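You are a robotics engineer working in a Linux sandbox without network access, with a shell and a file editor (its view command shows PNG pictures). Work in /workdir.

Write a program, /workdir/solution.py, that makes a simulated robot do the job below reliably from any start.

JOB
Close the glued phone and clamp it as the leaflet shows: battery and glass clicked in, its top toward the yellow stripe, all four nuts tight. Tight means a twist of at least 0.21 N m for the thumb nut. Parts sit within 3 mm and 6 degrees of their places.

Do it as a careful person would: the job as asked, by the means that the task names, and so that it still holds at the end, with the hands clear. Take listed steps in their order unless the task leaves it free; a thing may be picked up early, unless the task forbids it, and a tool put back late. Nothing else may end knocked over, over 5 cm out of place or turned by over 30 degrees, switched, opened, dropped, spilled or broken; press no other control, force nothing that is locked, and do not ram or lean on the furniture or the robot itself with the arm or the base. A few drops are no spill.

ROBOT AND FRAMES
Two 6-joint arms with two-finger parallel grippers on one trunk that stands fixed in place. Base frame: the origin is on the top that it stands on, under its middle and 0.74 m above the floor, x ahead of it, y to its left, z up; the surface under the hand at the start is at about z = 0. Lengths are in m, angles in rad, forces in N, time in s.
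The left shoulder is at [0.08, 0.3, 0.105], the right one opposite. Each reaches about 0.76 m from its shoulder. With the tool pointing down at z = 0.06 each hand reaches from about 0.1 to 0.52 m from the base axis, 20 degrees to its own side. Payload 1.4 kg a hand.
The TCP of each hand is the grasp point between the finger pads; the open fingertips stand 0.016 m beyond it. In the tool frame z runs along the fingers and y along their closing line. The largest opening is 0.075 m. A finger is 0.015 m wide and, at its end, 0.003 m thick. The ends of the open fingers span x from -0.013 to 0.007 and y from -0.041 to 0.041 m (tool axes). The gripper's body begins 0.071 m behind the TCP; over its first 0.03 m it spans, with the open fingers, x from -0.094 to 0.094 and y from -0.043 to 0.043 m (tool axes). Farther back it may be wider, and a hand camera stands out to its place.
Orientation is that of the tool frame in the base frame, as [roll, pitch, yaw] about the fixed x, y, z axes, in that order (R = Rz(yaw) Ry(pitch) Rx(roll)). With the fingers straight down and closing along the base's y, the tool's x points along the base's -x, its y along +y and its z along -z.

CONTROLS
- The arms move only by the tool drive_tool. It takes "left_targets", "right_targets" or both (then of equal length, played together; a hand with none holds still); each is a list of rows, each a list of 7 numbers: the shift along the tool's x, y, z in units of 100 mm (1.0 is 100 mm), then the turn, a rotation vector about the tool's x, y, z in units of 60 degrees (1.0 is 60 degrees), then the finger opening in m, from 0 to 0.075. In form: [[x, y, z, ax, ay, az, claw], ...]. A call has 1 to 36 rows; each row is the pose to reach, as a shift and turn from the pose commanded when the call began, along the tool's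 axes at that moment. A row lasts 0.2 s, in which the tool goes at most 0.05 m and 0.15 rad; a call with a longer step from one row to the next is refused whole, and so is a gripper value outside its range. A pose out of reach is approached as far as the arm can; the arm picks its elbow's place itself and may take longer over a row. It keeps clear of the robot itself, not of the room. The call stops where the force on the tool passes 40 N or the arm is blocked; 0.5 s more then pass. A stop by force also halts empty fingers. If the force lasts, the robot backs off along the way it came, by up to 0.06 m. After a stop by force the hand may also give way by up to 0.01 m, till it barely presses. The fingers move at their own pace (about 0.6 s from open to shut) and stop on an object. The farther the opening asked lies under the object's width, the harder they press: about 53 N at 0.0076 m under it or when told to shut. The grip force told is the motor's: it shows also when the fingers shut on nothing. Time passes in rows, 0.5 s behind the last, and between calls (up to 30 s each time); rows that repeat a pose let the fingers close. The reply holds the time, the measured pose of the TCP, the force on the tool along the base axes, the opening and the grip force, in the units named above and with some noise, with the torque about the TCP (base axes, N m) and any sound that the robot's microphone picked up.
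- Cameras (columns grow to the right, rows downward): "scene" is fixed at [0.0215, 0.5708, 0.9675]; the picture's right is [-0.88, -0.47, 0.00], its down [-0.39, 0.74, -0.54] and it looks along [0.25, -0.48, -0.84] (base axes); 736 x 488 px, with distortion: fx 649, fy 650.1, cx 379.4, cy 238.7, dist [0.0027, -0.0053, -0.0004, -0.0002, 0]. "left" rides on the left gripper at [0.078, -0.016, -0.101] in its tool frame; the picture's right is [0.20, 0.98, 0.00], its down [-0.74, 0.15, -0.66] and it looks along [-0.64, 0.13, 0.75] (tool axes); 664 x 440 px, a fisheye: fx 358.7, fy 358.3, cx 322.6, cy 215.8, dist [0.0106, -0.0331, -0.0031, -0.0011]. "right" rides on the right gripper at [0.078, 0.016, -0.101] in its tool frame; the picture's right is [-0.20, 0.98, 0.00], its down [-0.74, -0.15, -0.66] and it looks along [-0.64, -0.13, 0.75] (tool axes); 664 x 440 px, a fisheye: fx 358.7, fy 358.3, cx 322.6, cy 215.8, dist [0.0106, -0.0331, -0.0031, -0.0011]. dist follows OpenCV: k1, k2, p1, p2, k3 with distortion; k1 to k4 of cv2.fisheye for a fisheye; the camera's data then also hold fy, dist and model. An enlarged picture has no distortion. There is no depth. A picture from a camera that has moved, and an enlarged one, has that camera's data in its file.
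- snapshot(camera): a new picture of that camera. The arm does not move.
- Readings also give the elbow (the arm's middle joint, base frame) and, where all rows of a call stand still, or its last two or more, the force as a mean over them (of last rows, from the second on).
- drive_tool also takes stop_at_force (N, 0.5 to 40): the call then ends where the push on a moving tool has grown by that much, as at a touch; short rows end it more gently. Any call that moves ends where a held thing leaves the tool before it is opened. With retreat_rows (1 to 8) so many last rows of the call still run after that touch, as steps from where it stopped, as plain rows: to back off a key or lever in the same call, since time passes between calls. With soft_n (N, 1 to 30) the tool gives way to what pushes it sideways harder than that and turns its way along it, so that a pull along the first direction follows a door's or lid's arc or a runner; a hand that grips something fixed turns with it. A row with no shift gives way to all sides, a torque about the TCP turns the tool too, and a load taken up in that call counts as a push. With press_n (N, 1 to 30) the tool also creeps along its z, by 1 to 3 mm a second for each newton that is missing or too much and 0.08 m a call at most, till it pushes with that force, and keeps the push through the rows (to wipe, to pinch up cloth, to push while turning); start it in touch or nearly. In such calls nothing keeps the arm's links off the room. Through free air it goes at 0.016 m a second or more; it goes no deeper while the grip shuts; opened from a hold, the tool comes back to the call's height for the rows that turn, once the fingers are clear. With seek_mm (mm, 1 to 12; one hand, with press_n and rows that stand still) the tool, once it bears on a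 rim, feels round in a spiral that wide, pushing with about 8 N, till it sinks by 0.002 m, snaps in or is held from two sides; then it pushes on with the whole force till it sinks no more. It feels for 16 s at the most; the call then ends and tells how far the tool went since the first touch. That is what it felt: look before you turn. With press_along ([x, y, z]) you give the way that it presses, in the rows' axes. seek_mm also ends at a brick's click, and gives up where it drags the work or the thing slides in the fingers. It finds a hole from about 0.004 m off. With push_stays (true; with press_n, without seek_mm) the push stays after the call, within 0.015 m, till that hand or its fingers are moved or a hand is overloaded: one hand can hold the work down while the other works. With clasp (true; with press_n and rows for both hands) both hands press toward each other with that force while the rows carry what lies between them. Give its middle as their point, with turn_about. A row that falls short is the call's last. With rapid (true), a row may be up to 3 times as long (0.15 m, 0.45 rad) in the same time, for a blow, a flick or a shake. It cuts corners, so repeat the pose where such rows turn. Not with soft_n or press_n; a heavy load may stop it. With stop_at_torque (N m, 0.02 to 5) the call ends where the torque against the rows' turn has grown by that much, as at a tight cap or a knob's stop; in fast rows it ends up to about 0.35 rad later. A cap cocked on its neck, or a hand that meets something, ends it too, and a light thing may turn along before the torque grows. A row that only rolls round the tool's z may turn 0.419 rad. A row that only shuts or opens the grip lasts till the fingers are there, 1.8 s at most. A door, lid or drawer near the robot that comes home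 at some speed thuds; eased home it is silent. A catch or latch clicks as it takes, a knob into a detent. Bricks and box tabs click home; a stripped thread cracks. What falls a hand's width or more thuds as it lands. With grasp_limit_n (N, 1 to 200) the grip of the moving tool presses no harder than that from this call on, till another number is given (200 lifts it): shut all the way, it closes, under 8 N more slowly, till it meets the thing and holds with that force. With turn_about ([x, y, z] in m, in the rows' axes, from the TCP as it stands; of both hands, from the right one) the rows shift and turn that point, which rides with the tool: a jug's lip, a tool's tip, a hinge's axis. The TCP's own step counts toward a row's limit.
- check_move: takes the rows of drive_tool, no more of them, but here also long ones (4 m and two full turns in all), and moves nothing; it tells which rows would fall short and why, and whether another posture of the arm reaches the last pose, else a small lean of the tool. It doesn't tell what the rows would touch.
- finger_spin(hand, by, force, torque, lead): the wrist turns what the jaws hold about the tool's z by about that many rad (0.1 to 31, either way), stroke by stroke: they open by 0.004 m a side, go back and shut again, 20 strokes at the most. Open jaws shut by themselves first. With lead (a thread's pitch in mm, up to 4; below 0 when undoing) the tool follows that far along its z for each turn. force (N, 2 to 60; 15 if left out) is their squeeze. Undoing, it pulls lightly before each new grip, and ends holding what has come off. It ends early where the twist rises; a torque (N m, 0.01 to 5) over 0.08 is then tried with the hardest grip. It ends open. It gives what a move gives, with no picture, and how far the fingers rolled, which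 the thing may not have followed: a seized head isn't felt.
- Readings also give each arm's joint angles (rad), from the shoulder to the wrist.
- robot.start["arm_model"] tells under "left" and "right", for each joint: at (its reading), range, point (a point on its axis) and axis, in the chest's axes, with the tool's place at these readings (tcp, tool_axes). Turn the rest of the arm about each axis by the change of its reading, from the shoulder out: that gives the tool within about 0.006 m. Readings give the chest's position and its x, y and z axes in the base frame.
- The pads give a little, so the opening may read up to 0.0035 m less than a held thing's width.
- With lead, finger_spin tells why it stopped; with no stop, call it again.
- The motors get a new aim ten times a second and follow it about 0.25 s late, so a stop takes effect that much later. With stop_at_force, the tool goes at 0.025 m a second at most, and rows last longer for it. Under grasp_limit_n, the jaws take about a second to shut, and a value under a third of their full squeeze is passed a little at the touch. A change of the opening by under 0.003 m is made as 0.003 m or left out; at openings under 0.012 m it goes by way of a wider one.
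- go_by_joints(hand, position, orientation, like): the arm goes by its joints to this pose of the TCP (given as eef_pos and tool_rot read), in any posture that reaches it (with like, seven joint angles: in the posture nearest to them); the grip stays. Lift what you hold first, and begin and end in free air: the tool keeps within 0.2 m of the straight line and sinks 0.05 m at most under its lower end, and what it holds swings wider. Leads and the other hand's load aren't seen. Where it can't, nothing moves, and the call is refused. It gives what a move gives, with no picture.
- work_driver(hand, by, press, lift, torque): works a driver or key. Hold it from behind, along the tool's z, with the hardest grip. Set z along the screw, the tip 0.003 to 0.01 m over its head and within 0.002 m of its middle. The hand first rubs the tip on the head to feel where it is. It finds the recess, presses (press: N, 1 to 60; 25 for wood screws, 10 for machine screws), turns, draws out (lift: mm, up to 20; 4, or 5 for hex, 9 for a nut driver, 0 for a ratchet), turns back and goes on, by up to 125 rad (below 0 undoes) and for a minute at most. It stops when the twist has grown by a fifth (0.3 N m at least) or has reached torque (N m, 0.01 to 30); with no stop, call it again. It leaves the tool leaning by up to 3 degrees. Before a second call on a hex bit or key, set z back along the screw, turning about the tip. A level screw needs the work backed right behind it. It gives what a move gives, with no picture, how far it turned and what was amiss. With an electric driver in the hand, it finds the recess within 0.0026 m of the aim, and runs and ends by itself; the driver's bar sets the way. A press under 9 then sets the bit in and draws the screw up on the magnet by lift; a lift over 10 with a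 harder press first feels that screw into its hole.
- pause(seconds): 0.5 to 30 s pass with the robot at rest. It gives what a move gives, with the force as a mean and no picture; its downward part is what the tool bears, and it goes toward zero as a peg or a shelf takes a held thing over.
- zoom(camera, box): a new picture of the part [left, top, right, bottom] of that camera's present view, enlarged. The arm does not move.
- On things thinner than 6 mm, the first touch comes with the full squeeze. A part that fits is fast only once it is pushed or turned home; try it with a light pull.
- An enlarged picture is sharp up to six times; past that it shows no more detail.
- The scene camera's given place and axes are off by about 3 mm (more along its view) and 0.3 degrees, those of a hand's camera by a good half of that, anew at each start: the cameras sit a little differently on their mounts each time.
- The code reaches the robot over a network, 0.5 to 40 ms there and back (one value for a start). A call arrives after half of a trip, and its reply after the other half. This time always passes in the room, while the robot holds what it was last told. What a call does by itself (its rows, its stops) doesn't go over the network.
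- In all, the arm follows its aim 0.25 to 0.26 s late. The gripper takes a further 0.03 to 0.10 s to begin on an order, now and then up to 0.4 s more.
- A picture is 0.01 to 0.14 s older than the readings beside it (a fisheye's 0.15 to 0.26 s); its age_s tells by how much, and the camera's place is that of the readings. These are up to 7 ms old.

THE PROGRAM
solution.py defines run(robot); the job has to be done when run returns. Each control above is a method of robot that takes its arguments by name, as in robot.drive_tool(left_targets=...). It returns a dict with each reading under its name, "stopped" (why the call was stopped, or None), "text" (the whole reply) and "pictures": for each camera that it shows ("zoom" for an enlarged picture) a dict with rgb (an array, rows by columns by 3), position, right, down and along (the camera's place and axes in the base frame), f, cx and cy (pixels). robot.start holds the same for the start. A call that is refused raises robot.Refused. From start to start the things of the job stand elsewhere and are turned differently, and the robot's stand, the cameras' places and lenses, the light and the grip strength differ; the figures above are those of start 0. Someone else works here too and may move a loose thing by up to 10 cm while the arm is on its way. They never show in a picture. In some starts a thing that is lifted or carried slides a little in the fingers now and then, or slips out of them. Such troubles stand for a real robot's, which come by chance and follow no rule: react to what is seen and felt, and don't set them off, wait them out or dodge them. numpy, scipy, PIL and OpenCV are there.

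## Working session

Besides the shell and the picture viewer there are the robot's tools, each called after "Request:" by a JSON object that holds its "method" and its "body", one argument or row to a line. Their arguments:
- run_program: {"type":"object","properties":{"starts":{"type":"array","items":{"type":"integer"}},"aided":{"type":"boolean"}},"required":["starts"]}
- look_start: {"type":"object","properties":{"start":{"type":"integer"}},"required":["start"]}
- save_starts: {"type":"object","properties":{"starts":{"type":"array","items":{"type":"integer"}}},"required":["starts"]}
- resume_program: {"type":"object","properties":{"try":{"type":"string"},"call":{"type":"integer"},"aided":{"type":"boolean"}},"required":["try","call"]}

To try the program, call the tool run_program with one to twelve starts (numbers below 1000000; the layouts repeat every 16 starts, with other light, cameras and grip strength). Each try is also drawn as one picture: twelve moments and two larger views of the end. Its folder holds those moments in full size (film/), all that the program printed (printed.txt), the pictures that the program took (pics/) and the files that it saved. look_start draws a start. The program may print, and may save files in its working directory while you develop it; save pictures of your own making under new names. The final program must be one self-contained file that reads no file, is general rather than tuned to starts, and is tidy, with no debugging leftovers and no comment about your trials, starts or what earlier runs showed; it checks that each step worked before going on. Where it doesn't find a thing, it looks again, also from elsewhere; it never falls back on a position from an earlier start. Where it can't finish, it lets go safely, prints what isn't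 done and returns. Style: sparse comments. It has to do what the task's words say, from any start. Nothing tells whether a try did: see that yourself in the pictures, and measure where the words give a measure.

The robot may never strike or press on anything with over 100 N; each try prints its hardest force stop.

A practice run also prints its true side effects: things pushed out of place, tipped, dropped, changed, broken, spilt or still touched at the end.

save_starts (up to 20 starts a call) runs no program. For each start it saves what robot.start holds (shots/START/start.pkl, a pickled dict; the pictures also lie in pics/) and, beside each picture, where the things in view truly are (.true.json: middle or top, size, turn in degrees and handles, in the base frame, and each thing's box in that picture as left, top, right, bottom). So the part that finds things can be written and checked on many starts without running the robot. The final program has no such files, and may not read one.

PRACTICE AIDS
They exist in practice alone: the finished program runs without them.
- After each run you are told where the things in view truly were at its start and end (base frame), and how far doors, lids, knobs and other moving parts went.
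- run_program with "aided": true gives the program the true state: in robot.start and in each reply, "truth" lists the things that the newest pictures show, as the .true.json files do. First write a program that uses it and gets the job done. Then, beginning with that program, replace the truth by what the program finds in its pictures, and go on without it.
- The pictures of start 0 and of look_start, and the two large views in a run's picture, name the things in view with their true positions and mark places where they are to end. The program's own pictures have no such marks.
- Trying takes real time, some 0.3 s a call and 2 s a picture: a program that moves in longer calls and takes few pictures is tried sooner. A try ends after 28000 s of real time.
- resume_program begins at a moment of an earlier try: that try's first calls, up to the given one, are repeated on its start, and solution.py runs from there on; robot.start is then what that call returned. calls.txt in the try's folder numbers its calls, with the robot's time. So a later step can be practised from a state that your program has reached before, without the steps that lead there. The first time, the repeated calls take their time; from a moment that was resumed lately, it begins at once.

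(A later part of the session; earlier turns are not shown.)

```bash
cd /workdir; cat src/c_parts.py src/d_arm.py
```

```text
# ---------------------------------------------------------------- the parts (mm; z = 0 at the foot)

X_AXIS, Y_AXIS = np.eye(3)[:2]
STUDS = [(-42, -55), (42, 55), (42, -55), (-42, 55)]
PLATE, STUD_TOP = 15, 60


def mirrored(shape, sign, a, b, n1, n2, outer, crease):
    m = np.array([1, sign, 1])
    a, b = (a, b)[::sign]
    shape.edge(m * a, m * b, m * unit(np.array(n1, float)), m * unit(np.array(n2, float)), outer, crease)


def base_shape():
    s = Shape(3.0, graze=0.4)
    s.prism(rect(-95, 95, -70, 70), 0.5, 14.5, DARK, None)
    s.decal(rect(-90.1, -82, -60, 60), 15.1, YELLOW)
    s.spacing = 1.5
    for x, y in STUDS:
        s.block(ring(x, y, 2.5, 8), PLATE, STUD_TOP)
        s.rod(x, y, 3, 46, 59, ANY)
        s.rod(x, y, 2.7, 20, 43, ANY)
        s.decal(ring(x, y, 2.2, 10), 60.3, ANY)
        s.decal(ring(np.sign(x) * 42.7, np.sign(y) * 18, 1.4, 8), 22.3, BRIGHT)
    return s


def cradle_shape():
    s = Shape(1.5)
    floor, knee, top = 7.5, 19.5, 22.5
    s.block(rect(-22, 22, -36, 36), 0, floor)
    s.rim(rect(-22, 22, -36, 36), 0, GREEN, None, up=-1)
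    s.corners(rect(-22, 22, -36, 36), 0, floor, GREEN)
    s.solid([[x, y, z] for y in (-36, 36) for x, z in [(14, floor), (22, floor), (22, top), (17, top), (14, knee)]])
    back, side = unit(np.array([-1.0, 0, 1])), (0, -1, 1)
    s.edge([-22, 36, floor], [-22, -36, floor], UP, -X_AXIS, GREEN, BRIGHT)
    s.edge([22, -36, top], [22, 36, top], UP, X_AXIS, GREEN, BRIGHT)
    s.edge([17, 36, top], [17, -36, top], UP, back, GREEN, BRIGHT)
    s.edge([14, 29.7, knee], [14, -29.7, knee], back, -X_AXIS, GREEN, BRIGHT)
    for g in (1, -1):
        s.solid([[x, g * y, z] for x in (-8, 14)
                 for y, z in [(29.7, floor), (36, floor), (36, top), (32.7, top), (29.7, knee)]])
        mirrored(s, g, [-8, 36, floor], [-22, 36, floor], UP, Y_AXIS, GREEN, BRIGHT)
        mirrored(s, g, [14, 36, top], [-8, 36, top], UP, Y_AXIS, GREEN, BRIGHT)
        mirrored(s, g, [22, 36, top], [17, 36, top], UP, Y_AXIS, GREEN, BRIGHT)
        mirrored(s, g, [-8, 36, top], [-8, 32.7, top], UP, -X_AXIS, GREEN, BRIGHT)
        mirrored(s, g, [-8, 32.7, top], [14, 32.7, top], UP, side, None, BRIGHT)
        mirrored(s, g, [-8, 29.7, knee], [14, 29.7, knee], side, -Y_AXIS, None, BRIGHT)
        mirrored(s, g, [-8, 36, floor], [-8, 36, top], Y_AXIS, -X_AXIS, GREEN, None)
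        mirrored(s, g, [22, 36, floor], [22, 36, top], X_AXIS, Y_AXIS, GREEN, None)
        s.hole(-8, g * 18, 3.7, floor, -GREEN / 2 - BRIGHT)
    return s


def phone_shape():
    s = Shape(2.0)
    outline = rounded(64, 29, 8)
    s.block(outline, 0, 1.3)
    for g in (1, -1):
        s.block(rect(-58, 58, *sorted([g * 27.6, g * 29])), 0, 7)
        s.block(rect(*sorted([g * 62.6, g * 64]), -23, 23), 0, 7)
    s.rim(outline, 0.2, COPPER, None, up=-1)
    for inset, cue in ((0.36, -BRIGHT), (1.08, BRIGHT)):
        s.decal(rounded(64 - inset, 29 - inset, 8 - inset), 7.1, cue)
    s.spacing = 1.0
    for inlay, cue in ((rect(-59, -41.1, -24, 24), GREEN), (rect(45.45, 58.45, -23, 23), DARK)):
        s.block(inlay, 1.3, 4.45)
        s.rim(inlay, 4.45, cue, None)
        s.rim(inlay, 1.4, cue, None, up=-1)
    for chip in (rect(-55.4, -46.5, 9.5, 18.5), rect(-55.9, -44.05, -20, -0.1)):
        s.decal(chip, 5.03, -GREEN)
    return s


def battery_shape():
    s = Shape(2.0)
    s.prism(rect(-39, 39, -17, 17), 0, 4, WHITE, None)
    return s


def glass_shape():
    s = Shape(2.0)
    s.prism(rounded(64, 29, 7.7), 1.5, 4, WHITE, None)
    s.decal(rect(-48, 52, -26, 26), 4, -WHITE)
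    s.edge([-26, -24, 4], [-26, 24, 4], UP, UP, None, YELLOW)
    s.decal(rect(-57.6, -54.6, -9, 9), 4, -BRIGHT)
    return s


def pad_shape():
    s = Shape(2.0)
    outline = rounded(63.5, 28.5, 8)
    s.block(outline, 0, 10)
    s.rim(outline, 10, (BLUE + WHITE) / 2, BRIGHT)
    s.rim(outline, 0, COPPER, None, up=-1)
    for a, b in zip(outline, np.roll(outline, -1, 0)):
        n = unit(np.array([b[1] - a[1], a[0] - b[0], 0]))
        s.edge([*a, 4.2], [*b, 4.2], n, n, None, -COPPER)
    s.prism(rect(-17.5, 17.5, -8.8, 8.8), 10, 25.5, -BRIGHT, None)
    return s


def sleeve_shape():
    s = Shape(1.0)
    s.block(ring(0, 0, 10), 0, 28)
    s.rim(ring(0, 0, 10.03, 40), 28, ANY, ANY)
    s.rim(ring(0, 0, 10.03, 40), 0, ANY, None, up=-1)
    s.rod(0, 0, 10, 1, 27, ANY)
    s.hole(0, 0, 3.6, 28)
    return s


def bar_shape():
    s = Shape(1.5)
    s.prism(rect(-10, 10, -67, 67), 0, 10, BLUE)
    for y in (-55, 55):
        s.hole(0, y, 3.8, 10, -BLUE / 2 - BRIGHT)
    return s


def nut_shape():
    s = Shape(1.0)
    s.prism(ring(0, 0, 14.1, 12), 5, 15, YELLOW, ANY)
    s.hole(0, 0, 3.4, 15)
    s.block(ring(0, 0, 8), 0, 5)
    s.rim(ring(0, 0, 8), 0, YELLOW, None, up=-1)
    return s


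def finger_shape(g):
    """The finger on the +y (g = 1) or -y side, its pad at y = 0."""
    s = Shape(1.5, graze=0.02)
    mirrored(s, g, [-7.15, -0.2, 13], [-44.1, 1.72, -29], -Y_AXIS, (-1, 0, 0.8), -BRIGHT, None)
    mirrored(s, g, [4, -0.2, 15], [-4, -0.2, 15], -Y_AXIS, UP, -BRIGHT, None)
    mirrored(s, g, [6.84, 3.7, 10], [7.19, 8.48, -16], (0, 1, 0.2), X_AXIS, -BRIGHT, None)
    mirrored(s, g, [7.28, 12.04, -23], [7.13, 21.39, -45], (0, 1, 0.5), X_AXIS, -BRIGHT, None)
    for sections in ([(15, -5.4, 0, 2.8), (-19, -35, 1.2, 9.5)], [(-19, -35, 1.2, 9.5), (-46, -59, 2.4, 22)],
                     [(-46, -59, 2.4, 22), (-62, -92, 2.8, 24)]):
        s.solid([[x, g * y, z] for z, back, inner, outer in sections for x in (back, 7.2) for y in (inner, outer)])
    return s


def palm_shape():
    s = Shape()
    s.block(rect(-94, 16, -50, 50), -100, -56)
    return s


def leaflet_shape():
    """Origin at the middle of its foot, x toward the wall that it leans to."""
    s, lean = Shape(8.0), 30 * DEG
    s.decal(rect(-210, 210, 0, 301), 0, WHITE)
    for dark in ([[-194, 206], [-123, 188], [-105, 228], [-169, 244]], [[-77, 33], [7, 10], [28, 57], [-47, 75]],
                 rect(81, 174, 11, 80)):
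        s.decal(np.array(dark, float), 0, -BRIGHT)
    axes = np.array([[0, -1, 0], [np.sin(lean), 0, np.cos(lean)], [-np.cos(lean), 0, np.sin(lean)]])
    s.edges[:, :6] = s.edges[:, :6] @ axes
    s.edges[:, 0, 2] += 2 * MM
    return s


FINGERS = {g: finger_shape(g) for g in (1, -1)}
PALM = palm_shape()
LEAFLET = leaflet_shape()
TIP = 16 * MM


class Kind:
    """A sort of part; lengths are given in mm.

    mark:  a patch that stands out from its surround: cue, x, z, length, width, gap to the surround, least contrast
    tint:  the log of red and of blue over green in that patch
    proof: the share of its edges that a picture has to show
    turns: how many turns about z leave it alike
    grips: x, y, height of the fingertips, yaw, width, cost
    give:  how far the fingertips may be off that height
    mat:   the dark mat on whose stand it is laid out"""

    def __init__(self, name, shape, mark, tint, proof, turns=1, grips=(), give=1.2, mat=None):
        self.name, self.shape, self.mark, self.tint, self.proof = name, shape, mark, np.array(tint), proof
        self.turns, self.grips, self.give, self.mat = turns, grips, give, mat
        self.size = shape.points.max(0)
        self.height = self.size[2]
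        self.radius = np.linalg.norm(shape.points[:, :2], axis=1).max()
        self.alike = np.array([turn("z", 2 * np.pi * k / turns) for k in range(turns)])


BASE = Kind("base", base_shape(), (YELLOW, -86, 15, 6, 120, 6, 0.25), (0.22, -1.1), 0.6)
CRADLE = Kind("cradle", cradle_shape(), (GREEN, 0, 12, 44, 70, 10, 0.15), (-0.57, -0.37), 0.6, 1,
              [(18, 0, 10.5, yaw, 8, 0) for yaw in (90, -90)])
PHONE = Kind("phone", phone_shape(), (COPPER, 2, 2, 84, 54, 9, 0.1), (0.27, -0.46), 0.64, 1,
             [(0, 0, z, yaw, 58, cost) for yaw in (0, 180) for z, cost in ((-1, 0), (2, 1))], mat=rect(-85, 85, -47, 143))
BATTERY = Kind("battery", battery_shape(), (WHITE, 0, 4, 74, 32, 4, 0.08), (0, -0.01), 0.85, 2,
               [(0, 0, 0.8, 0, 34, 0)], 0.6, mat=rect(-85, 85, -149, 149))
GLASS = Kind("glass", glass_shape(), (YELLOW, -37, 4, 20, 46, 3, 0.25), (0.25, -1.3), 0.82, 1,
             [(0, 0, 0.8, yaw, 58, 0) for yaw in (0, 180)], 0.6, mat=rect(-85, 85, -143, 47))
PAD = Kind("pad", pad_shape(), (-BRIGHT, 0, 20, 34, 18, 7, 0.25), (0, -0.02), 0.66, 2,
           [(0, 0, 13, 0, 17.6, 0), (0, 0, 13, 90, 35, 0.5)])
SLEEVE = Kind("sleeve", sleeve_shape(), (-BRIGHT, 0, 28, 5, 5, 2, 0.08), (0.03, -0.08), 0.72, 24, [(0, 0, 15, 0, 20, 0)], 1.6)
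BAR = Kind("bar", bar_shape(), (BLUE, 0, 8, 18, 128, 6, 0.25), (-0.33, 0.47), 0.8, 2,
           [(0, y, 2.5, 90, 20, abs(y) / 20) for y in (0, -20, 20)])
NUT = Kind("nut", nut_shape(), (YELLOW, 0, 13, 22, 22, 8, 0.2), (0.22, -0.9), 0.7, 12, [(0, 0, 4, 0, 27.3, 0)])
KINDS = [BASE, PHONE, GLASS, CRADLE, BAR, PAD, BATTERY, NUT, SLEEVE]
STAND = 12 * MM


# ---------------------------------------------------------------- what is believed about cameras, arms and parts

class Trouble(Exception):
    """A step went wrong and may be tried again."""


class Stuck(Trouble):
    """Trying again won't help."""


class Belief:
    """Joint covariance of the errors of all arms, cameras and parts (an error-state Kalman filter)."""

    def __init__(self):
        self.P = np.zeros((0, 0))

    def add(self, sigma):
        self.P = np.pad(self.P, (0, len(sigma)))
        index = np.arange(len(self.P) - len(sigma), len(self.P))
        self.loosen(index, sigma)
        return index

    def loosen(self, index, sigma, keep=1.0):
        self.P[index] *= np.reshape(keep, (-1, 1))
        self.P[:, index] *= keep
        self.P[index, index] += np.square(sigma)

    def sight_line(self, eye, part):
        """The part's pose in the camera, and how that depends on all errors."""
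        def seen_with(dx):
            return inv(eye.camera(eye.x + dx)) @ part.pose

        T, eps = seen_with(0), 1e-5
        H = np.zeros((6, len(self.P)))
        H[:, eye.index] = np.transpose([unstep(inv(T) @ seen_with(eps * e)) for e in np.eye(len(eye.x))]) / eps
        H[:, part.index] = np.eye(6)
        return T, H

    def expect(self, eye, part):
        """The part's pose in the camera, how far it may be off, and what an offset tells about all errors."""
        T, H = self.sight_line(eye, part)
        spread = np.linalg.cholesky(H @ self.P @ H.T + np.diag((UNITS * eye.noise) ** 2))
        return T, spread, np.linalg.solve(spread, H @ self.P).T

    def pin(self, eye, part, yaw):
        """Takes it as known in which direction the camera has the part and, within yaw, how it is turned."""
        T, H = self.sight_line(eye, part)
        ray = np.r_[unit(inv(T)[:3, 3]), 0, 0, 0]
        doubt = np.diag((UNITS * [3, 3, 3, 100, 100, yaw]) ** 2) + np.outer(ray, ray)
        self.P -= self.P @ H.T @ np.linalg.solve(H @ self.P @ H.T + doubt, H @ self.P)


class SceneCamera:
    name, held = "scene", None
    noise = np.array([0.4, 0.4, 0.4, 0.1, 0.1, 0.1])

    def __init__(self, belief, picture):
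        self.mount = picture.pose
        self.x = np.zeros(6)
        self.index = belief.add(UNITS * [3, 3, 5, 0.3, 0.3, 0.3])

    def camera(self, x=None):
        return self.mount @ step(self.x if x is None else x)

    def absorb(self, dx):
        self.x = self.x + dx


class Part:
    def __init__(self, belief, kind, T, sigma):
        self.belief, self.kind, self.pose = belief, kind, T
        self.index = belief.add(UNITS * sigma)
        self.slot, self.moves = None, 0

    def put(self, T, sigma):
        self.pose = T
        self.belief.loosen(self.index, UNITS * sigma, keep=0.0)

    def absorb(self, dx):
        self.pose = self.pose @ step(dx)

    @property
    def resting(self):
        """Its pose, lifted where that would reach into the table."""
        return raised(self.pose, max(-apply(self.pose, self.kind.shape.points)[:, 2].min(), 0))


# ---------------------------------------------------------------- an arm

PLAY = DEG * np.array([0.2, 0.1, 0.1, 0.15, 0.17, 0.12])
LAG = DEG * np.array([0.2, 0.4, 0.42, 0.35, 0.35, 0.3])
JITTER = DEG * np.array([0.09, 0.15, 0.17, 0.14, 0.12, 0.14])
WANDER = 0.15 * DEG
STIFFNESS = np.array([80, 80, 80, 10, 10, 10])
Q_MID = np.array([0.0, 0.5, 1.5, 1.2, 0.0, 0.0])
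JOINT_SETS = [np.flatnonzero([k >> j & 1 for j in range(6)]) for k in range(1, 64)]
WIDE_OPEN = 0.075


class Wire:
    """The line to the robot; keeps its newest readings."""

    def __init__(self, robot):
        self.robot, self.readings, self.sounds = robot, robot.start, ""

    def call(self, control, **args):
        try:
            reply = getattr(self.robot, control)(**args)
        except self.robot.Refused as refusal:
            raise Trouble(f"{control} refused: {refusal}")
        if "t" in reply:
            self.readings = reply
            self.sounds += str(reply.get("heard") or "")
        return reply

    def pause(self):
        self.call("pause", seconds=0.5)

    def picture(self, camera, box=None):
        if box is None:
            return Picture(self.call("snapshot", camera=camera)["pictures"][camera])
        return Picture(self.call("zoom", camera=camera, box=[int(round(v)) for v in box])["pictures"]["zoom"])


class Arm:
    """Moves in true poses. Its errors x are: stand, joint offsets, joint gains, passing joint errors, tool."""
    noise = np.array([0.12, 0.12, 0.12, 0.06, 0.06, 0.06])

    def __init__(self, wire, belief, name, picture):
        self.wire, self.belief, self.name = wire, belief, name
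        self.command = self.reading
        self.link = inverse(name, self.reading)
        self.mount = inv(self.reading) @ picture.pose
        self.jaws = self.opening
        self.x = np.zeros(30)
        self.index = belief.add(np.r_[UNITS * [1.5, 1.5, 1.5, 0.15, 0.15, 0.15], DEG * np.array([1.5, 2, 2, 2.5, 1.5, 3]),
                                      DEG * np.array([0.3, 0.8, 0.8, 0.8, 0.3, 0.3]), [WANDER] * 6,
                                      UNITS * [1, 1, 1, 0.2, 0.2, 0.2]])
        self.held = self.grip = None
        self.busy = True

    @property
    def reading(self):
        r = self.wire.readings
        return pose(Rotation.from_euler("xyz", r[self.name + "_tool_rot"]).as_matrix(), r[self.name + "_eef_pos"])

    @property
    def opening(self):
        return self.wire.readings[self.name + "_opening"]

    @property
    def force(self):
        r = self.wire.readings
        return np.array(r.get(self.name + "_mean force", r[self.name + "_wrist_force"]))

    @property
    def torque(self):
        return np.array(self.wire.readings[self.name + "_wrist_torque"])

    @property
    def pose(self):
        return self.model(self.link, self.x)

    def model(self, q, x):
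        return step(x[:6]) @ forward(self.name, q + x[6:12] + x[12:18] * (q - Q_MID) + x[18:24]) @ step(x[24:])

    def joints(self, T):
        x = self.x
        q = inverse(self.name, inv(step(x[:6])) @ T @ inv(step(x[24:])))
        return (q - x[6:12] - x[18:24] + x[12:18] * Q_MID) / (1 + x[12:18])

    def camera(self, x=None):
        return self.model(self.link, self.x if x is None else x) @ self.mount

    def absorb(self, dx):
        self.x = self.x + dx

    def hand(self, seen=False, spread=None):
        """Palm and fingers as bodies before the hand's camera."""
        palm = Body(PALM, inv(self.mount), spread=spread, seen=False, margin=1.2 * MM)
        return [palm] + [Body(FINGERS[g], shift(0, g * self.opening / 2, 0), palm, seen=seen, margin=1.2 * MM)
                         for g in (1, -1)]

    def note(self, way):
        """Takes up the gear play along the way gone and ages the passing errors."""
        before, q = self.link, inverse(self.name, self.reading)
        for aim in way:
            self.link = np.clip(self.link, aim - PLAY - LAG, aim + PLAY + LAG)
        self.link = np.clip(self.link, q - PLAY, q + PLAY)
        moved = np.abs(np.diff([before, *way, self.link], axis=0)).sum(0) if len(way) > 4 else np.abs(self.link - before)
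        keep = np.exp(-moved / (12 * DEG)) * (1 - 0.1 * np.minimum(moved / (0.3 * DEG), 1))
        self.x[18:24] *= keep
        self.belief.loosen(self.index[18:24], WANDER * np.sqrt(1 - keep ** 2), keep)

    def send(self, aims, jaws=None, **options):
        """Plays joint aims as rows; returns why the robot stopped, if it did."""
        jaws = np.broadcast_to(self.jaws if jaws is None else jaws, len(aims))
        rows, last, q = [], self.command, inverse(self.name, self.command)
        for aim, width in zip(aims, jaws):
            d = unstep(inv(last) @ forward(self.name, aim))
            n = int(max(norm(d[:3]) / 0.045, norm(d[3:]) / 0.146) / (3 if options.get("rapid") else 1)) + 1
            rows += [(q + (aim - q) * k / n, width) for k in range(1, n + 1)]
            last, q = forward(self.name, aim), aim
        while rows:
            count = len(rows) if len(rows) <= 36 else min(36, len(rows) - 4)
            batch, rows = rows[:count], rows[count:]
            targets = [[*map(float, unstep(inv(self.command) @ forward(self.name, q)) / (UNITS * ([100] * 3 + [60] * 3))),
                        float(np.clip(width, 0, WIDE_OPEN))] for q, width in batch]
            stopped = self.wire.call("drive_tool", **{self.name + "_targets": targets}, **options)["stopped"]
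            self.jaws = batch[-1][1]
            self.command = self.reading if stopped else forward(self.name, batch[-1][0])
            self.note([] if stopped else [q for q, _ in batch])
            if stopped:
                return stopped
        return None

    def aims(self, way):
        """Joint aims that run ahead of a way by the friction's lag; idle joints keep their aim."""
        lead = np.clip((inverse(self.name, self.command) - self.link) / (PLAY + LAG), -1, 1)
        aims = []
        for a, b in zip([self.link, *way], way):
            lead = np.clip(lead + (b - a) / (0.08 * DEG), -1, 1)
            aims.append(np.clip(b + lead * (PLAY + LAG), Q_LOW, Q_HIGH))
        return aims

    def attempt(self, way, jaws=None, rest=2, **options):
        if np.isnan(way).any():
            raise Trouble("out of reach")
        aims = self.aims(way)
        return self.send(aims + aims[-1:] * rest, jaws, **options)

    def follow(self, way, jaws=None, rest=2):
        stopped = self.attempt(way, jaws, rest)
        if stopped:
            raise Trouble(stopped)

    def reach(self, T):
        """Joint angles for this pose, leaning the tool about its tip as little as the joints demand."""
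        tip = apply(T, [0, 0, TIP])
        axis = unit(np.cross(tip - ROOT[self.name], UP))
        leans = DEG * np.r_[np.arange(0, 10, 0.25), np.arange(10, 60), -np.arange(0.25, 10, 0.25), -np.arange(10, 40)]
        poses = np.tile(shift(*tip), (len(leans), 1, 1))
        poses[:, :3, :3] = Rotation.from_rotvec(np.outer(leans, axis)).as_matrix() @ T[:3, :3]
        q = self.joints(poses @ shift(0, 0, -TIP))
        return q[np.argmax(np.minimum(leeway(q), 1.2 * DEG) - 0.001 * np.abs(leans))]

    def line(self, goal, pace=10 * MM):
        start = self.pose
        d = unstep(inv(start) @ goal)
        n = int(max(norm(d[:3]) / pace, norm(d[3:]) / 0.12)) + 1
        return [self.reach(blend(start, goal, k / n)) for k in range(1, n + 1)]

    def loaded(self, q, force):
        """The joint aim that makes the fingertips push with this force when they are held at q."""
        return q + jacobian(self.name, q, (0, 0, TIP))[:3].T @ force / STIFFNESS

    def glide(self, goal, pace=10 * MM, jaws=None, rest=2):
        self.follow(self.line(goal, pace), jaws, rest)

    def set_jaws(self, width, rest=2):
        stopped = self.send([inverse(self.name, self.command)] * (1 + rest), width)
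        if stopped:
            raise Trouble(stopped)

    def miss(self, goal, point):
        now = self.pose
        return np.r_[apply(goal, point) - apply(now, point), rotvec(goal @ inv(now))]

    def settle(self, goal, tolerance, point=(0, 0, TIP), tries=8):
        """Nudges as few joints as will do till a point of the tool is within tolerance (mm, degrees; base axes)."""
        tolerance, boost = UNITS * tolerance, np.zeros(6)
        leaning = self.model(self.reach(goal), self.x)
        goal = shift(*(apply(goal, point) - apply(leaning, point))) @ leaning
        for done in range(tries):
            miss = self.miss(goal, point) / tolerance
            if np.abs(miss).max() < 1:
                return done
            J = jacobian(self.name, self.link, point) / tolerance[:, None]
            best = (np.inf, None, None)
            for joints in JOINT_SETS:
                dq = np.linalg.lstsq(J[:, joints], miss, rcond=None)[0]
                cost = norm(miss - J[:, joints] @ dq) ** 2 + norm(J[:, joints] * JITTER[joints]) ** 2
                best = min(best, (cost, joints, dq), key=lambda b: b[0])
            _, joints, dq = best
            aim, before = inverse(self.name, self.command), self.link
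            aim[joints] = before[joints] + dq + np.sign(dq) * (PLAY + LAG + boost)[joints]
            stopped = self.send([np.clip(aim, Q_LOW, Q_HIGH)] * 3)
            if stopped:
                raise Trouble(stopped)
            stuck = (self.link - before)[joints] / dq < 0.35
            boost[joints] = np.where(stuck, boost[joints] + 0.1 * DEG, 0)
        return tries
```

```bash
cd /workdir; cat src/e_plan.py src/f_find.py src/g_bench.py
```

```text
# ---------------------------------------------------------------- room for the hand

def hand_points():
    """Points under one finger (y from its pad) and under the rest of the hand, in the tool's frame."""
    finger = []
    for z in np.r_[np.arange(16, -4, -2.5), np.arange(-4, -60, -5)]:
        back = np.interp(-z, [-16, 19, 46, 60], [-5.5, -35, -64, -94])
        thick = np.interp(-z, [-16, 19, 46, 60], [3, 9.5, 22, 24])
        n = int((7 - back) / 7) + 2
        finger += [(x, y, z) for x in np.linspace(back, 7, n) for y in (0, thick)]
        finger += [(x, y, z) for x in (back, 7) for y in np.arange(6, thick, 6)]
    body = [(x, y, -58) for x in np.linspace(-96, 16, 15) for y in np.linspace(-50, 50, 13)]
    body += [(x, y, -78) for x in np.linspace(20, 100, 9) for y in np.linspace(-40, 40, 9)]
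    body += [(x, y, z) for x, y in ring(-44, 0, 45, 12) for z in (-130, -190, -250)]
    body += [(100, y, -125) for y in (-40, 0, 40)]
    return np.array(finger) * MM, np.array(body) * MM


FINGER_POINTS, BODY_POINTS = hand_points()


def hand_cloud(opening):
    finger = FINGER_POINTS + [0, opening / 2, 0]
    return np.vstack([finger, finger * [1, -1, 1], BODY_POINTS])


class Terrain:
    """Heights of everything on the table, one cell per mm."""
    corner, cells = np.array([-0.2, -1.0]), (1100, 1900)

    def __init__(self, solids):
        self.height = np.zeros(self.cells, np.uint8)
        for points in sorted(solids, key=lambda p: p[:, 2].max()):
            outline = cv2.convexHull(np.round((points[:, :2] - self.corner)[:, ::-1] / MM).astype(np.int32))
            cv2.fillConvexPoly(self.height, outline, int(np.clip(np.ceil(points[:, 2].max() / MM - 0.3), 0, 255)))
        self.grown = {}

    def under(self, points, margin):
        if margin not in self.grown:
            self.grown[margin] = cv2.dilate(self.height, cv2.getStructuringElement(
                cv2.MORPH_ELLIPSE if margin < 5 else cv2.MORPH_RECT, (2 * margin + 1,) * 2))
        cell = np.clip(np.round((points[..., :2] - self.corner) / MM), 0, np.array(self.cells) - 1).astype(int)
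        return self.grown[margin][cell[..., 0], cell[..., 1]] * MM

    def clearance(self, poses, cloud, margin, floor=0.0):
        """Height of each pose's lowest point over whatever stands within margin (mm) of it."""
        points = cloud @ np.swapaxes(poses[..., :3, :3], -1, -2) + poses[..., None, :3, 3]
        under = self.under(points, margin)
        return (np.minimum(points[..., 2], 0.254) - np.where(under > 0, np.maximum(under, floor), floor)).min(-1)

    def elbow_room(self, arm, q):
        out = SHOULDER + UPPER * np.sin(q[:, 1:2])
        return self.under(ROOT[arm.name][:2] + out * np.c_[np.cos(q[:, 0]), np.sin(q[:, 0])], 65) < 0.25


# ---------------------------------------------------------------- choosing grips and ways

TILTS = DEG * np.array([0, 5, 10, 15, 20, 25, 30, 35, -5, -10, -15, -20, -25])


class Grip:
    """The tool's pose in the part's frame, leaning about the line on which the fingers close."""

    def __init__(self, grip, tilt):
        x, y, z, yaw, width, cost = grip
        self.width, self.tilt = width * MM, tilt
        self.cost = cost + (tilt / (18 * DEG)) ** 2 * (1 if tilt > 0 else 1.5)
        self.pose = tool_down(MM * np.array([x, y, z + 5.5 * abs(np.sin(tilt))]), yaw * DEG, tilt) @ shift(0, 0, -TIP)


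@lru_cache
def kind_grips(kind):
    return [Grip(grip, tilt) for grip in kind.grips for tilt in TILTS]


def strain(arm, poses, lift, opening, terrain):
    """What it costs to stand at each pose and to rise from it by lift; infinite where that can't be done."""
    q = arm.joints(poses)
    room = np.minimum(leeway(q), leeway(arm.joints(raised(poses, lift))))
    cost = np.where(room > 3 * DEG, (np.maximum(12 * DEG - room, 0) / (7 * DEG)) ** 2, np.inf)
    able, cloud = np.flatnonzero(np.isfinite(cost)) if terrain else [], hand_cloud(min(opening, WIDE_OPEN))
    for some in (able[k:k + 100] for k in range(0, len(able), 100)):
        tight = terrain.clearance(poses[some], cloud, 2, floor=0.5 * MM)
        roomy = terrain.clearance(poses[some], cloud[cloud[:, 2] < 5 * MM], 7)
        clear = (tight > -0.01 * MM) & terrain.elbow_room(arm, q[some])
        cost[some] += np.where(clear, np.clip((6 * MM - roomy) / (8 * MM), 0, 2), np.inf)
    return cost


def eased(arm, corners, pace):
    """Rows along a polyline of joint angles that start and end gently."""
    corners = np.array(corners)
    poses = [forward(arm.name, q) for q in corners]
    need = [max(norm(d[:3]) / pace, norm(d[3:]) / 0.135, np.abs(b - a).max() / 0.16, 1e-6)
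            for a, b, d in zip(corners, corners[1:], (unstep(inv(A) @ B) for A, B in zip(poses, poses[1:])))]
    along = np.r_[0, np.cumsum(need)]
    at = easing(along[-1]) * along[-1]
    return list(np.stack([np.interp(at, along, corners[:, j]) for j in range(6)], 1))


def route(arm, goal, terrain, cloud, pace):
    """Up, across at the lowest height that is clear, and down to the goal."""
    start = arm.pose

    def column(T, z):
        n = int(max(z - T[2, 3], 0) / 0.02) + 1
        return [arm.reach(raised(T, max(z - T[2, 3], 0) * k / n)) for k in range(1, n + 1)]

    def drawn_in(T, z, radius):
        out = (T[:3, 3] - ROOT[arm.name]) * [1, 1, 0]
        return arm.reach(shift(*(out * (np.clip(norm(out), 0.2, radius) / norm(out) - 1))) @ raised(T, max(z - T[2, 3], 0)))

    best = (-np.inf, None)
    for z, radius in [(z, None) for z in (0.07, 0.09, 0.11, 0.13)] + [(z, r) for r in (0.36, 0.26) for z in (0.12, 0.16)]:
        up, down = column(start, z), column(goal, z)[::-1]
        via = [up[-1]] + ([drawn_in(T, z, radius) for T in (start, goal)] if radius else []) + [down[0]]
        if leeway(np.array(via)).min() < -1 * DEG:
            continue
        across = [a + (b - a) * s for a, b in zip(via, via[1:])
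                  for s in np.linspace(0, 1, int(np.abs(b - a).max() / 0.06) + 2)]
        poses = np.array([arm.model(q, arm.x) for q in across])
        clear = terrain.clearance(poses, cloud, 12, floor=28 * MM) - ~terrain.elbow_room(arm, np.array(across))
        best = max(best, (clear.min(), [arm.link] + up + across + down + [arm.reach(goal)]), key=lambda b: b[0])
        if best[0] > 12 * MM:
            break
    if best[0] < -20 * MM:
        raise Trouble("no clear way")
    return eased(arm, best[1], pace)


# ---------------------------------------------------------------- first guesses from colours

CELL = 2 * MM
STRIP = 4 * MM


def top_view(picture, camera, low, high, z):
    """Log colours of the plane at height z between two corners; rows run along y."""
    x, y = np.meshgrid(np.arange(low[0], high[0], CELL, np.float32), np.arange(low[1], high[1], CELL, np.float32))
    uv = picture.project(apply(inv(camera), np.stack([x, y, np.full_like(x, z)], -1))).astype(np.float32)
    image = picture.blurred(max(0.7, 0.4 * CELL * picture.focal[0] / camera[2, 3]))
    return np.log(cv2.remap(image, uv, None, cv2.INTER_LINEAR, borderMode=cv2.BORDER_REPLICATE) + 8)


def contrast(plane, length, width, gap):
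    """How far the mean in a box tops the highest of the means in four strips round it."""
    def mean(a, b):
        return cv2.blur(plane, tuple(2 * int(v / CELL / 2) + 1 for v in (a, b)))

    ends, sides = mean(STRIP, width), mean(length, STRIP)
    far = [int(round((v / 2 + gap + STRIP / 2) / CELL)) for v in (length, width)]
    around = [np.roll(strip, g * n, axis) for strip, n, axis in ((ends, far[0], 1), (sides, far[1], 0)) for g in (1, -1)]
    return mean(length, width) - np.max(around, 0)


def marks(colours, kind):
    """Cells and turns at which a kind's mark stands out, the clearest first."""
    cue, _, _, length, width, gap, least = kind.mark
    plane = colours @ cue.astype(np.float32)
    size, found = np.array(plane.shape[::-1]), []
    for degrees in range(0, 180, 10) if length != width else [0]:
        M = cv2.getRotationMatrix2D((0, 0), degrees, 1)
        corners = rect(0, size[0], 0, size[1]) @ M[:, :2].T
        M[:, 2] = -corners.min(0)
        turned = cv2.warpAffine(plane, M, tuple(int(v) for v in np.ptp(corners, axis=0)), borderMode=cv2.BORDER_REPLICATE)
        score = contrast(turned, length * MM, width * MM, gap * MM)
        peaks = (score > least) & (score == cv2.dilate(score, np.ones((9, 9))))
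        cells = (np.argwhere(peaks)[:, ::-1] - M[:, 2]) @ M[:, :2]
        found += [(s, cell, degrees * DEG) for s, cell in zip(score[peaks], cells) if (cell > 2).all() and (cell < size - 3).all()]
    best = []
    for _, cell, yaw in sorted(found, key=lambda f: -f[0]):
        if all(norm(cell - other) * CELL > max(length, width, 30) * MM / 2 for other, _ in best):
            best.append((cell, yaw))
    return best


def tinted(picture, kind, T):
    """Whether a kind's mark has its colour, with the part at this pose before the camera."""
    _, x, z, length, width, _, _ = kind.mark
    length, width = (14, 14) if kind is SLEEVE else (0.6 * length, 0.6 * width)
    points = MM * np.array([(x + a * length, b * width, z) for a in np.linspace(-0.5, 0.5, 5) for b in np.linspace(-0.5, 0.5, 5)])
    uv = picture.project(apply(T, points)).astype(np.float32)
    logs = np.log(np.median(cv2.remap(picture.blurred(0.7), uv[None], None, cv2.INTER_LINEAR)[0], 0) + 8)
    return norm(logs[::2] - logs[1] - kind.tint) < 0.15 + 0.38 * norm(kind.tint)


# ---------------------------------------------------------------- the bench: seeing and moving

ON_TABLE = np.array([6, 6, 0.6, 0.3, 0.3, 6])
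ANYHOW = np.array([6, 6, 4, 6, 6, 6])
AS_SEEN = np.array([0.3, 0.3, 0.2, 0.2, 0.2, 0.3])
SEATED = np.array([1.0, 1.0, 0.3, 0.2, 0.2, 1.0])
ASKEW = np.array([3, 3, 3, 4, 4, 4])
IN_GRIP = np.array([1, 0.3, 1, 0.8, 1.5, 0.8])


class Slot:
    """A place in the clamp, the heights at which its part engages and is let go, and the aim's tolerance (mm)."""

    def __init__(self, kind, x, y, z, yaw, entry, release, tolerance):
        self.kind, self.pose = kind, flat(x * MM, y * MM, z * MM, yaw * DEG)
        self.entry, self.drop, self.tolerance = (entry - z) * MM, (release - z) * MM, tolerance
        self.part = self.seat = None
        self.done, self.tries = False, 0


class Bench:
    def __init__(self, robot):
        self.wire, self.belief = Wire(robot), Belief()
        self.first = {name: Picture(data) for name, data in robot.start["pictures"].items()}
        self.scene = SceneCamera(self.belief, self.first["scene"])
        self.arms = [Arm(self.wire, self.belief, name, self.first[name]) for name in ("left", "right")]
        self.parts, self.fixtures, self.slots, self.base, self.lost = [], [], [], None, {}

    def forget(self, part):
        self.parts = [p for p in self.parts if p is not part]
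        self.lost[part.kind] = part.pose[:3, 3]

    def lying(self):
        return [p for p in self.parts if p.slot is None and all(arm.held is not p for arm in self.arms)]

    def terrain(self, without=(), mover=None, mats=()):
        placed = [(p.kind, p.pose) for p in self.lying() if p not in without]
        placed += [(s.kind, self.base.pose @ s.seat) for s in self.slots if s.part and s.part not in without]
        solids = [apply(T, hull) for kind, T in placed for hull in kind.shape.hulls]
        solids += [np.c_[ring(x, y, r), np.full(16, z)]
                   for x, y, r, z in [(0, 0, 0.055, 0.3)] + [(*ROOT[a.name][:2], 0.05, 0.15) for a in self.arms]]
        solids += [apply(arm.pose, hand_cloud(arm.opening)) + 0.2 * UP for arm in self.arms if mover not in (None, arm)]
        return Terrain(solids + self.fixtures + list(mats))

    # ------------------------------------------------------------ seeing

    def staged(self, eye, part, T, spread, slip, extra):
        """The bodies that a picture of this part shows or is hidden by."""
        main = Body(part.kind.shape, T, spread=spread)
        bodies = {part: main}
        if part.kind is BASE:
            for slot in self.slots:
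                if slot.part:
                    bodies[slot.part] = Body(slot.kind.shape, slot.seat, main, loose(*extra.get(slot.part, AS_SEEN)))
        for other in self.lying():
            if other is not part and norm((other.pose - part.pose)[:2, 3]) < other.kind.radius + part.kind.radius + 0.03:
                bodies[other] = Body(other.kind.shape, T @ inv(part.pose) @ other.pose, seen=False, margin=2 * MM)
        if eye is not self.scene:
            bodies["palm"], bodies["finger"], bodies["thumb"] = eye.hand()
            if eye.held:
                bodies["grip"] = Body(None, shift(0, 0, TIP), bodies["palm"], loose(*(slip * IN_GRIP)))
                bodies[eye.held] = Body(eye.held.kind.shape, shift(0, 0, -TIP) @ eye.grip, bodies["grip"], margin=0.8 * MM)
        return bodies

    def match(self, eye, pictures, part, slip=1.0, extra=None, tries=4):
        """Fits a part, what is in the hand and the extra seated parts, from several first guesses."""
        extra = extra or {}
        T, spread, gain = self.belief.expect(eye, part)
        sizes = np.linalg.norm(spread, axis=1)
        off = max((sizes[:3].max() + sizes[3:].max() * part.kind.radius) / MM, slip if eye.held else 0,
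                  *(sigma[0] for sigma in extra.values()))
        reach = [r for r in (16, 8, 4) if r < 4 * off] + [2, 1.2]
        rng, best = np.random.default_rng(0), (-np.inf, None)
        for attempt in range(tries):
            bodies = self.staged(eye, part, T, spread, slip, extra)
            free = [bodies[key] for key in (part, "grip", *extra) if key in bodies]
            for body in free if attempt else ():
                body.z = rng.normal(size=len(body.z)) * 0.8
            fit(pictures, list(bodies.values()), reach)
            wanted = [bodies[key].support for key in (part, eye.held, *extra) if key]
            best = max(best, (sum(wanted) - 0.003 * sum(norm(b.z) ** 2 for b in free), bodies), key=lambda b: b[0])
            if min(wanted) > 0.9:
                break
        return best[1], gain

    def trust(self, eye, part, bodies, gain):
        """Updates all beliefs from a fit; the second round takes up what the linear step has left."""
        main = bodies[part]
        z, noise = main.z, (UNITS * eye.noise) ** 2 * np.linalg.solve(main.spread.T, main.z)
        for _ in range(2):
            dx = gain @ z
            for thing in [self.scene, *self.arms, *self.parts]:
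                thing.absorb(dx[thing.index])
            z = np.linalg.solve(main.spread, unstep(inv(part.pose) @ eye.camera() @ main.pose) - noise)
        self.belief.P -= gain @ (np.eye(6) - main.cov) @ gain.T
        if eye.held and bodies[eye.held].support > 0.5:
            eye.grip = eye.mount @ bodies[eye.held].pose

    def zoom(self, eye, points, margin=20):
        """A picture of just the part of the view that holds these points."""
        frame = self.first[eye.name]
        uv = frame.project(apply(inv(eye.camera()), points))
        low, high = np.maximum(uv.min(0) - margin, 0), np.minimum(uv.max(0) + margin, frame.size)
        shape = frame.size / frame.size[1] if eye is self.scene else np.ones(2)
        size = max(((high - low) / shape).max(), 82 if eye is self.scene else 130) * shape
        if size[1] > 400:
            return self.wire.picture(eye.name)
        corner = np.clip((low + high - size) / 2, 0, frame.size - size)
        return self.wire.picture(eye.name, np.r_[corner, corner + size])

    def look(self, eye, part, focus=None, **options):
        """Sees a part about where it is expected and updates all beliefs. Returns the fitted bodies or None."""
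        self.belief.loosen(part.index, UNITS * ([0.1, 0.1, 0, 0, 0, 0.04] if part is self.base else [0.3, 0.3, 0, 0, 0, 0.3]))
        for again in (False, True):
            if part is self.base and eye is not self.scene:
                pictures = [self.wire.picture(eye.name)] + ([] if focus is None else [self.zoom(eye, focus)])
            else:
                pictures = [self.zoom(eye, apply(part.pose, part.kind.shape.points), 50 if again else 30)]
            bodies, gain = self.match(eye, pictures, part, **options)
            main = bodies[part]
            if main.support > part.kind.proof and main.matched > 14 and (again or norm(main.z) < 4.5):
                self.trust(eye, part, bodies, gain)
                return bodies
            if not again:
                self.wire.pause()
                self.belief.loosen(part.index, UNITS * [3, 3, 1, 0.5, 0.5, 2])
                options["tries"] = 12
        return None

    def find_fingers(self, arm, pictures):
        """Corrects the camera's place on the hand from pictures of the open fingers."""
        mount = Body(None, np.eye(4), spread=loose(1.5, 1.5, 2.2, 0.12, 0.12, 0.12))
        palm, *fingers = arm.hand(seen=True)
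        palm.parent, palm.shape = mount, None
        fit(pictures, [mount, palm, *fingers], (6, 3, 1.5, 1))
        arm.mount = inv(palm.pose)
        return min(f.support for f in fingers)

    # ------------------------------------------------------------ moving

    def travel(self, arm, goal, jaws=None):
        for other in self.arms:
            if other is not arm and other.busy:
                self.park(other)
        self.carry(arm, goal, jaws)
        arm.busy = True
        self.wire.pause()

    def carry(self, arm, goal, jaws=None):
        cloud = hand_cloud(max(arm.opening, jaws or 0))
        if arm.held:
            cloud = np.vstack([cloud, apply(arm.grip, arm.held.kind.shape.edges[::2, 0])])
        way = route(arm, goal, self.terrain(mover=arm), cloud, 0.028 if arm.held else 0.042)
        widths = None if jaws is None else [arm.jaws if k < len(way) // 2 else jaws for k in range(len(way) + 1)]
        arm.follow(way, widths, rest=1)

    def park(self, arm):
        az = 0.0 if arm.name == "left" else -35 * DEG
        self.carry(arm, tool_down(ROOT[arm.name] * [1, 1, 0] + [0.18 * np.cos(az), 0.18 * np.sin(az), 0.15], az))
        arm.busy = False
```

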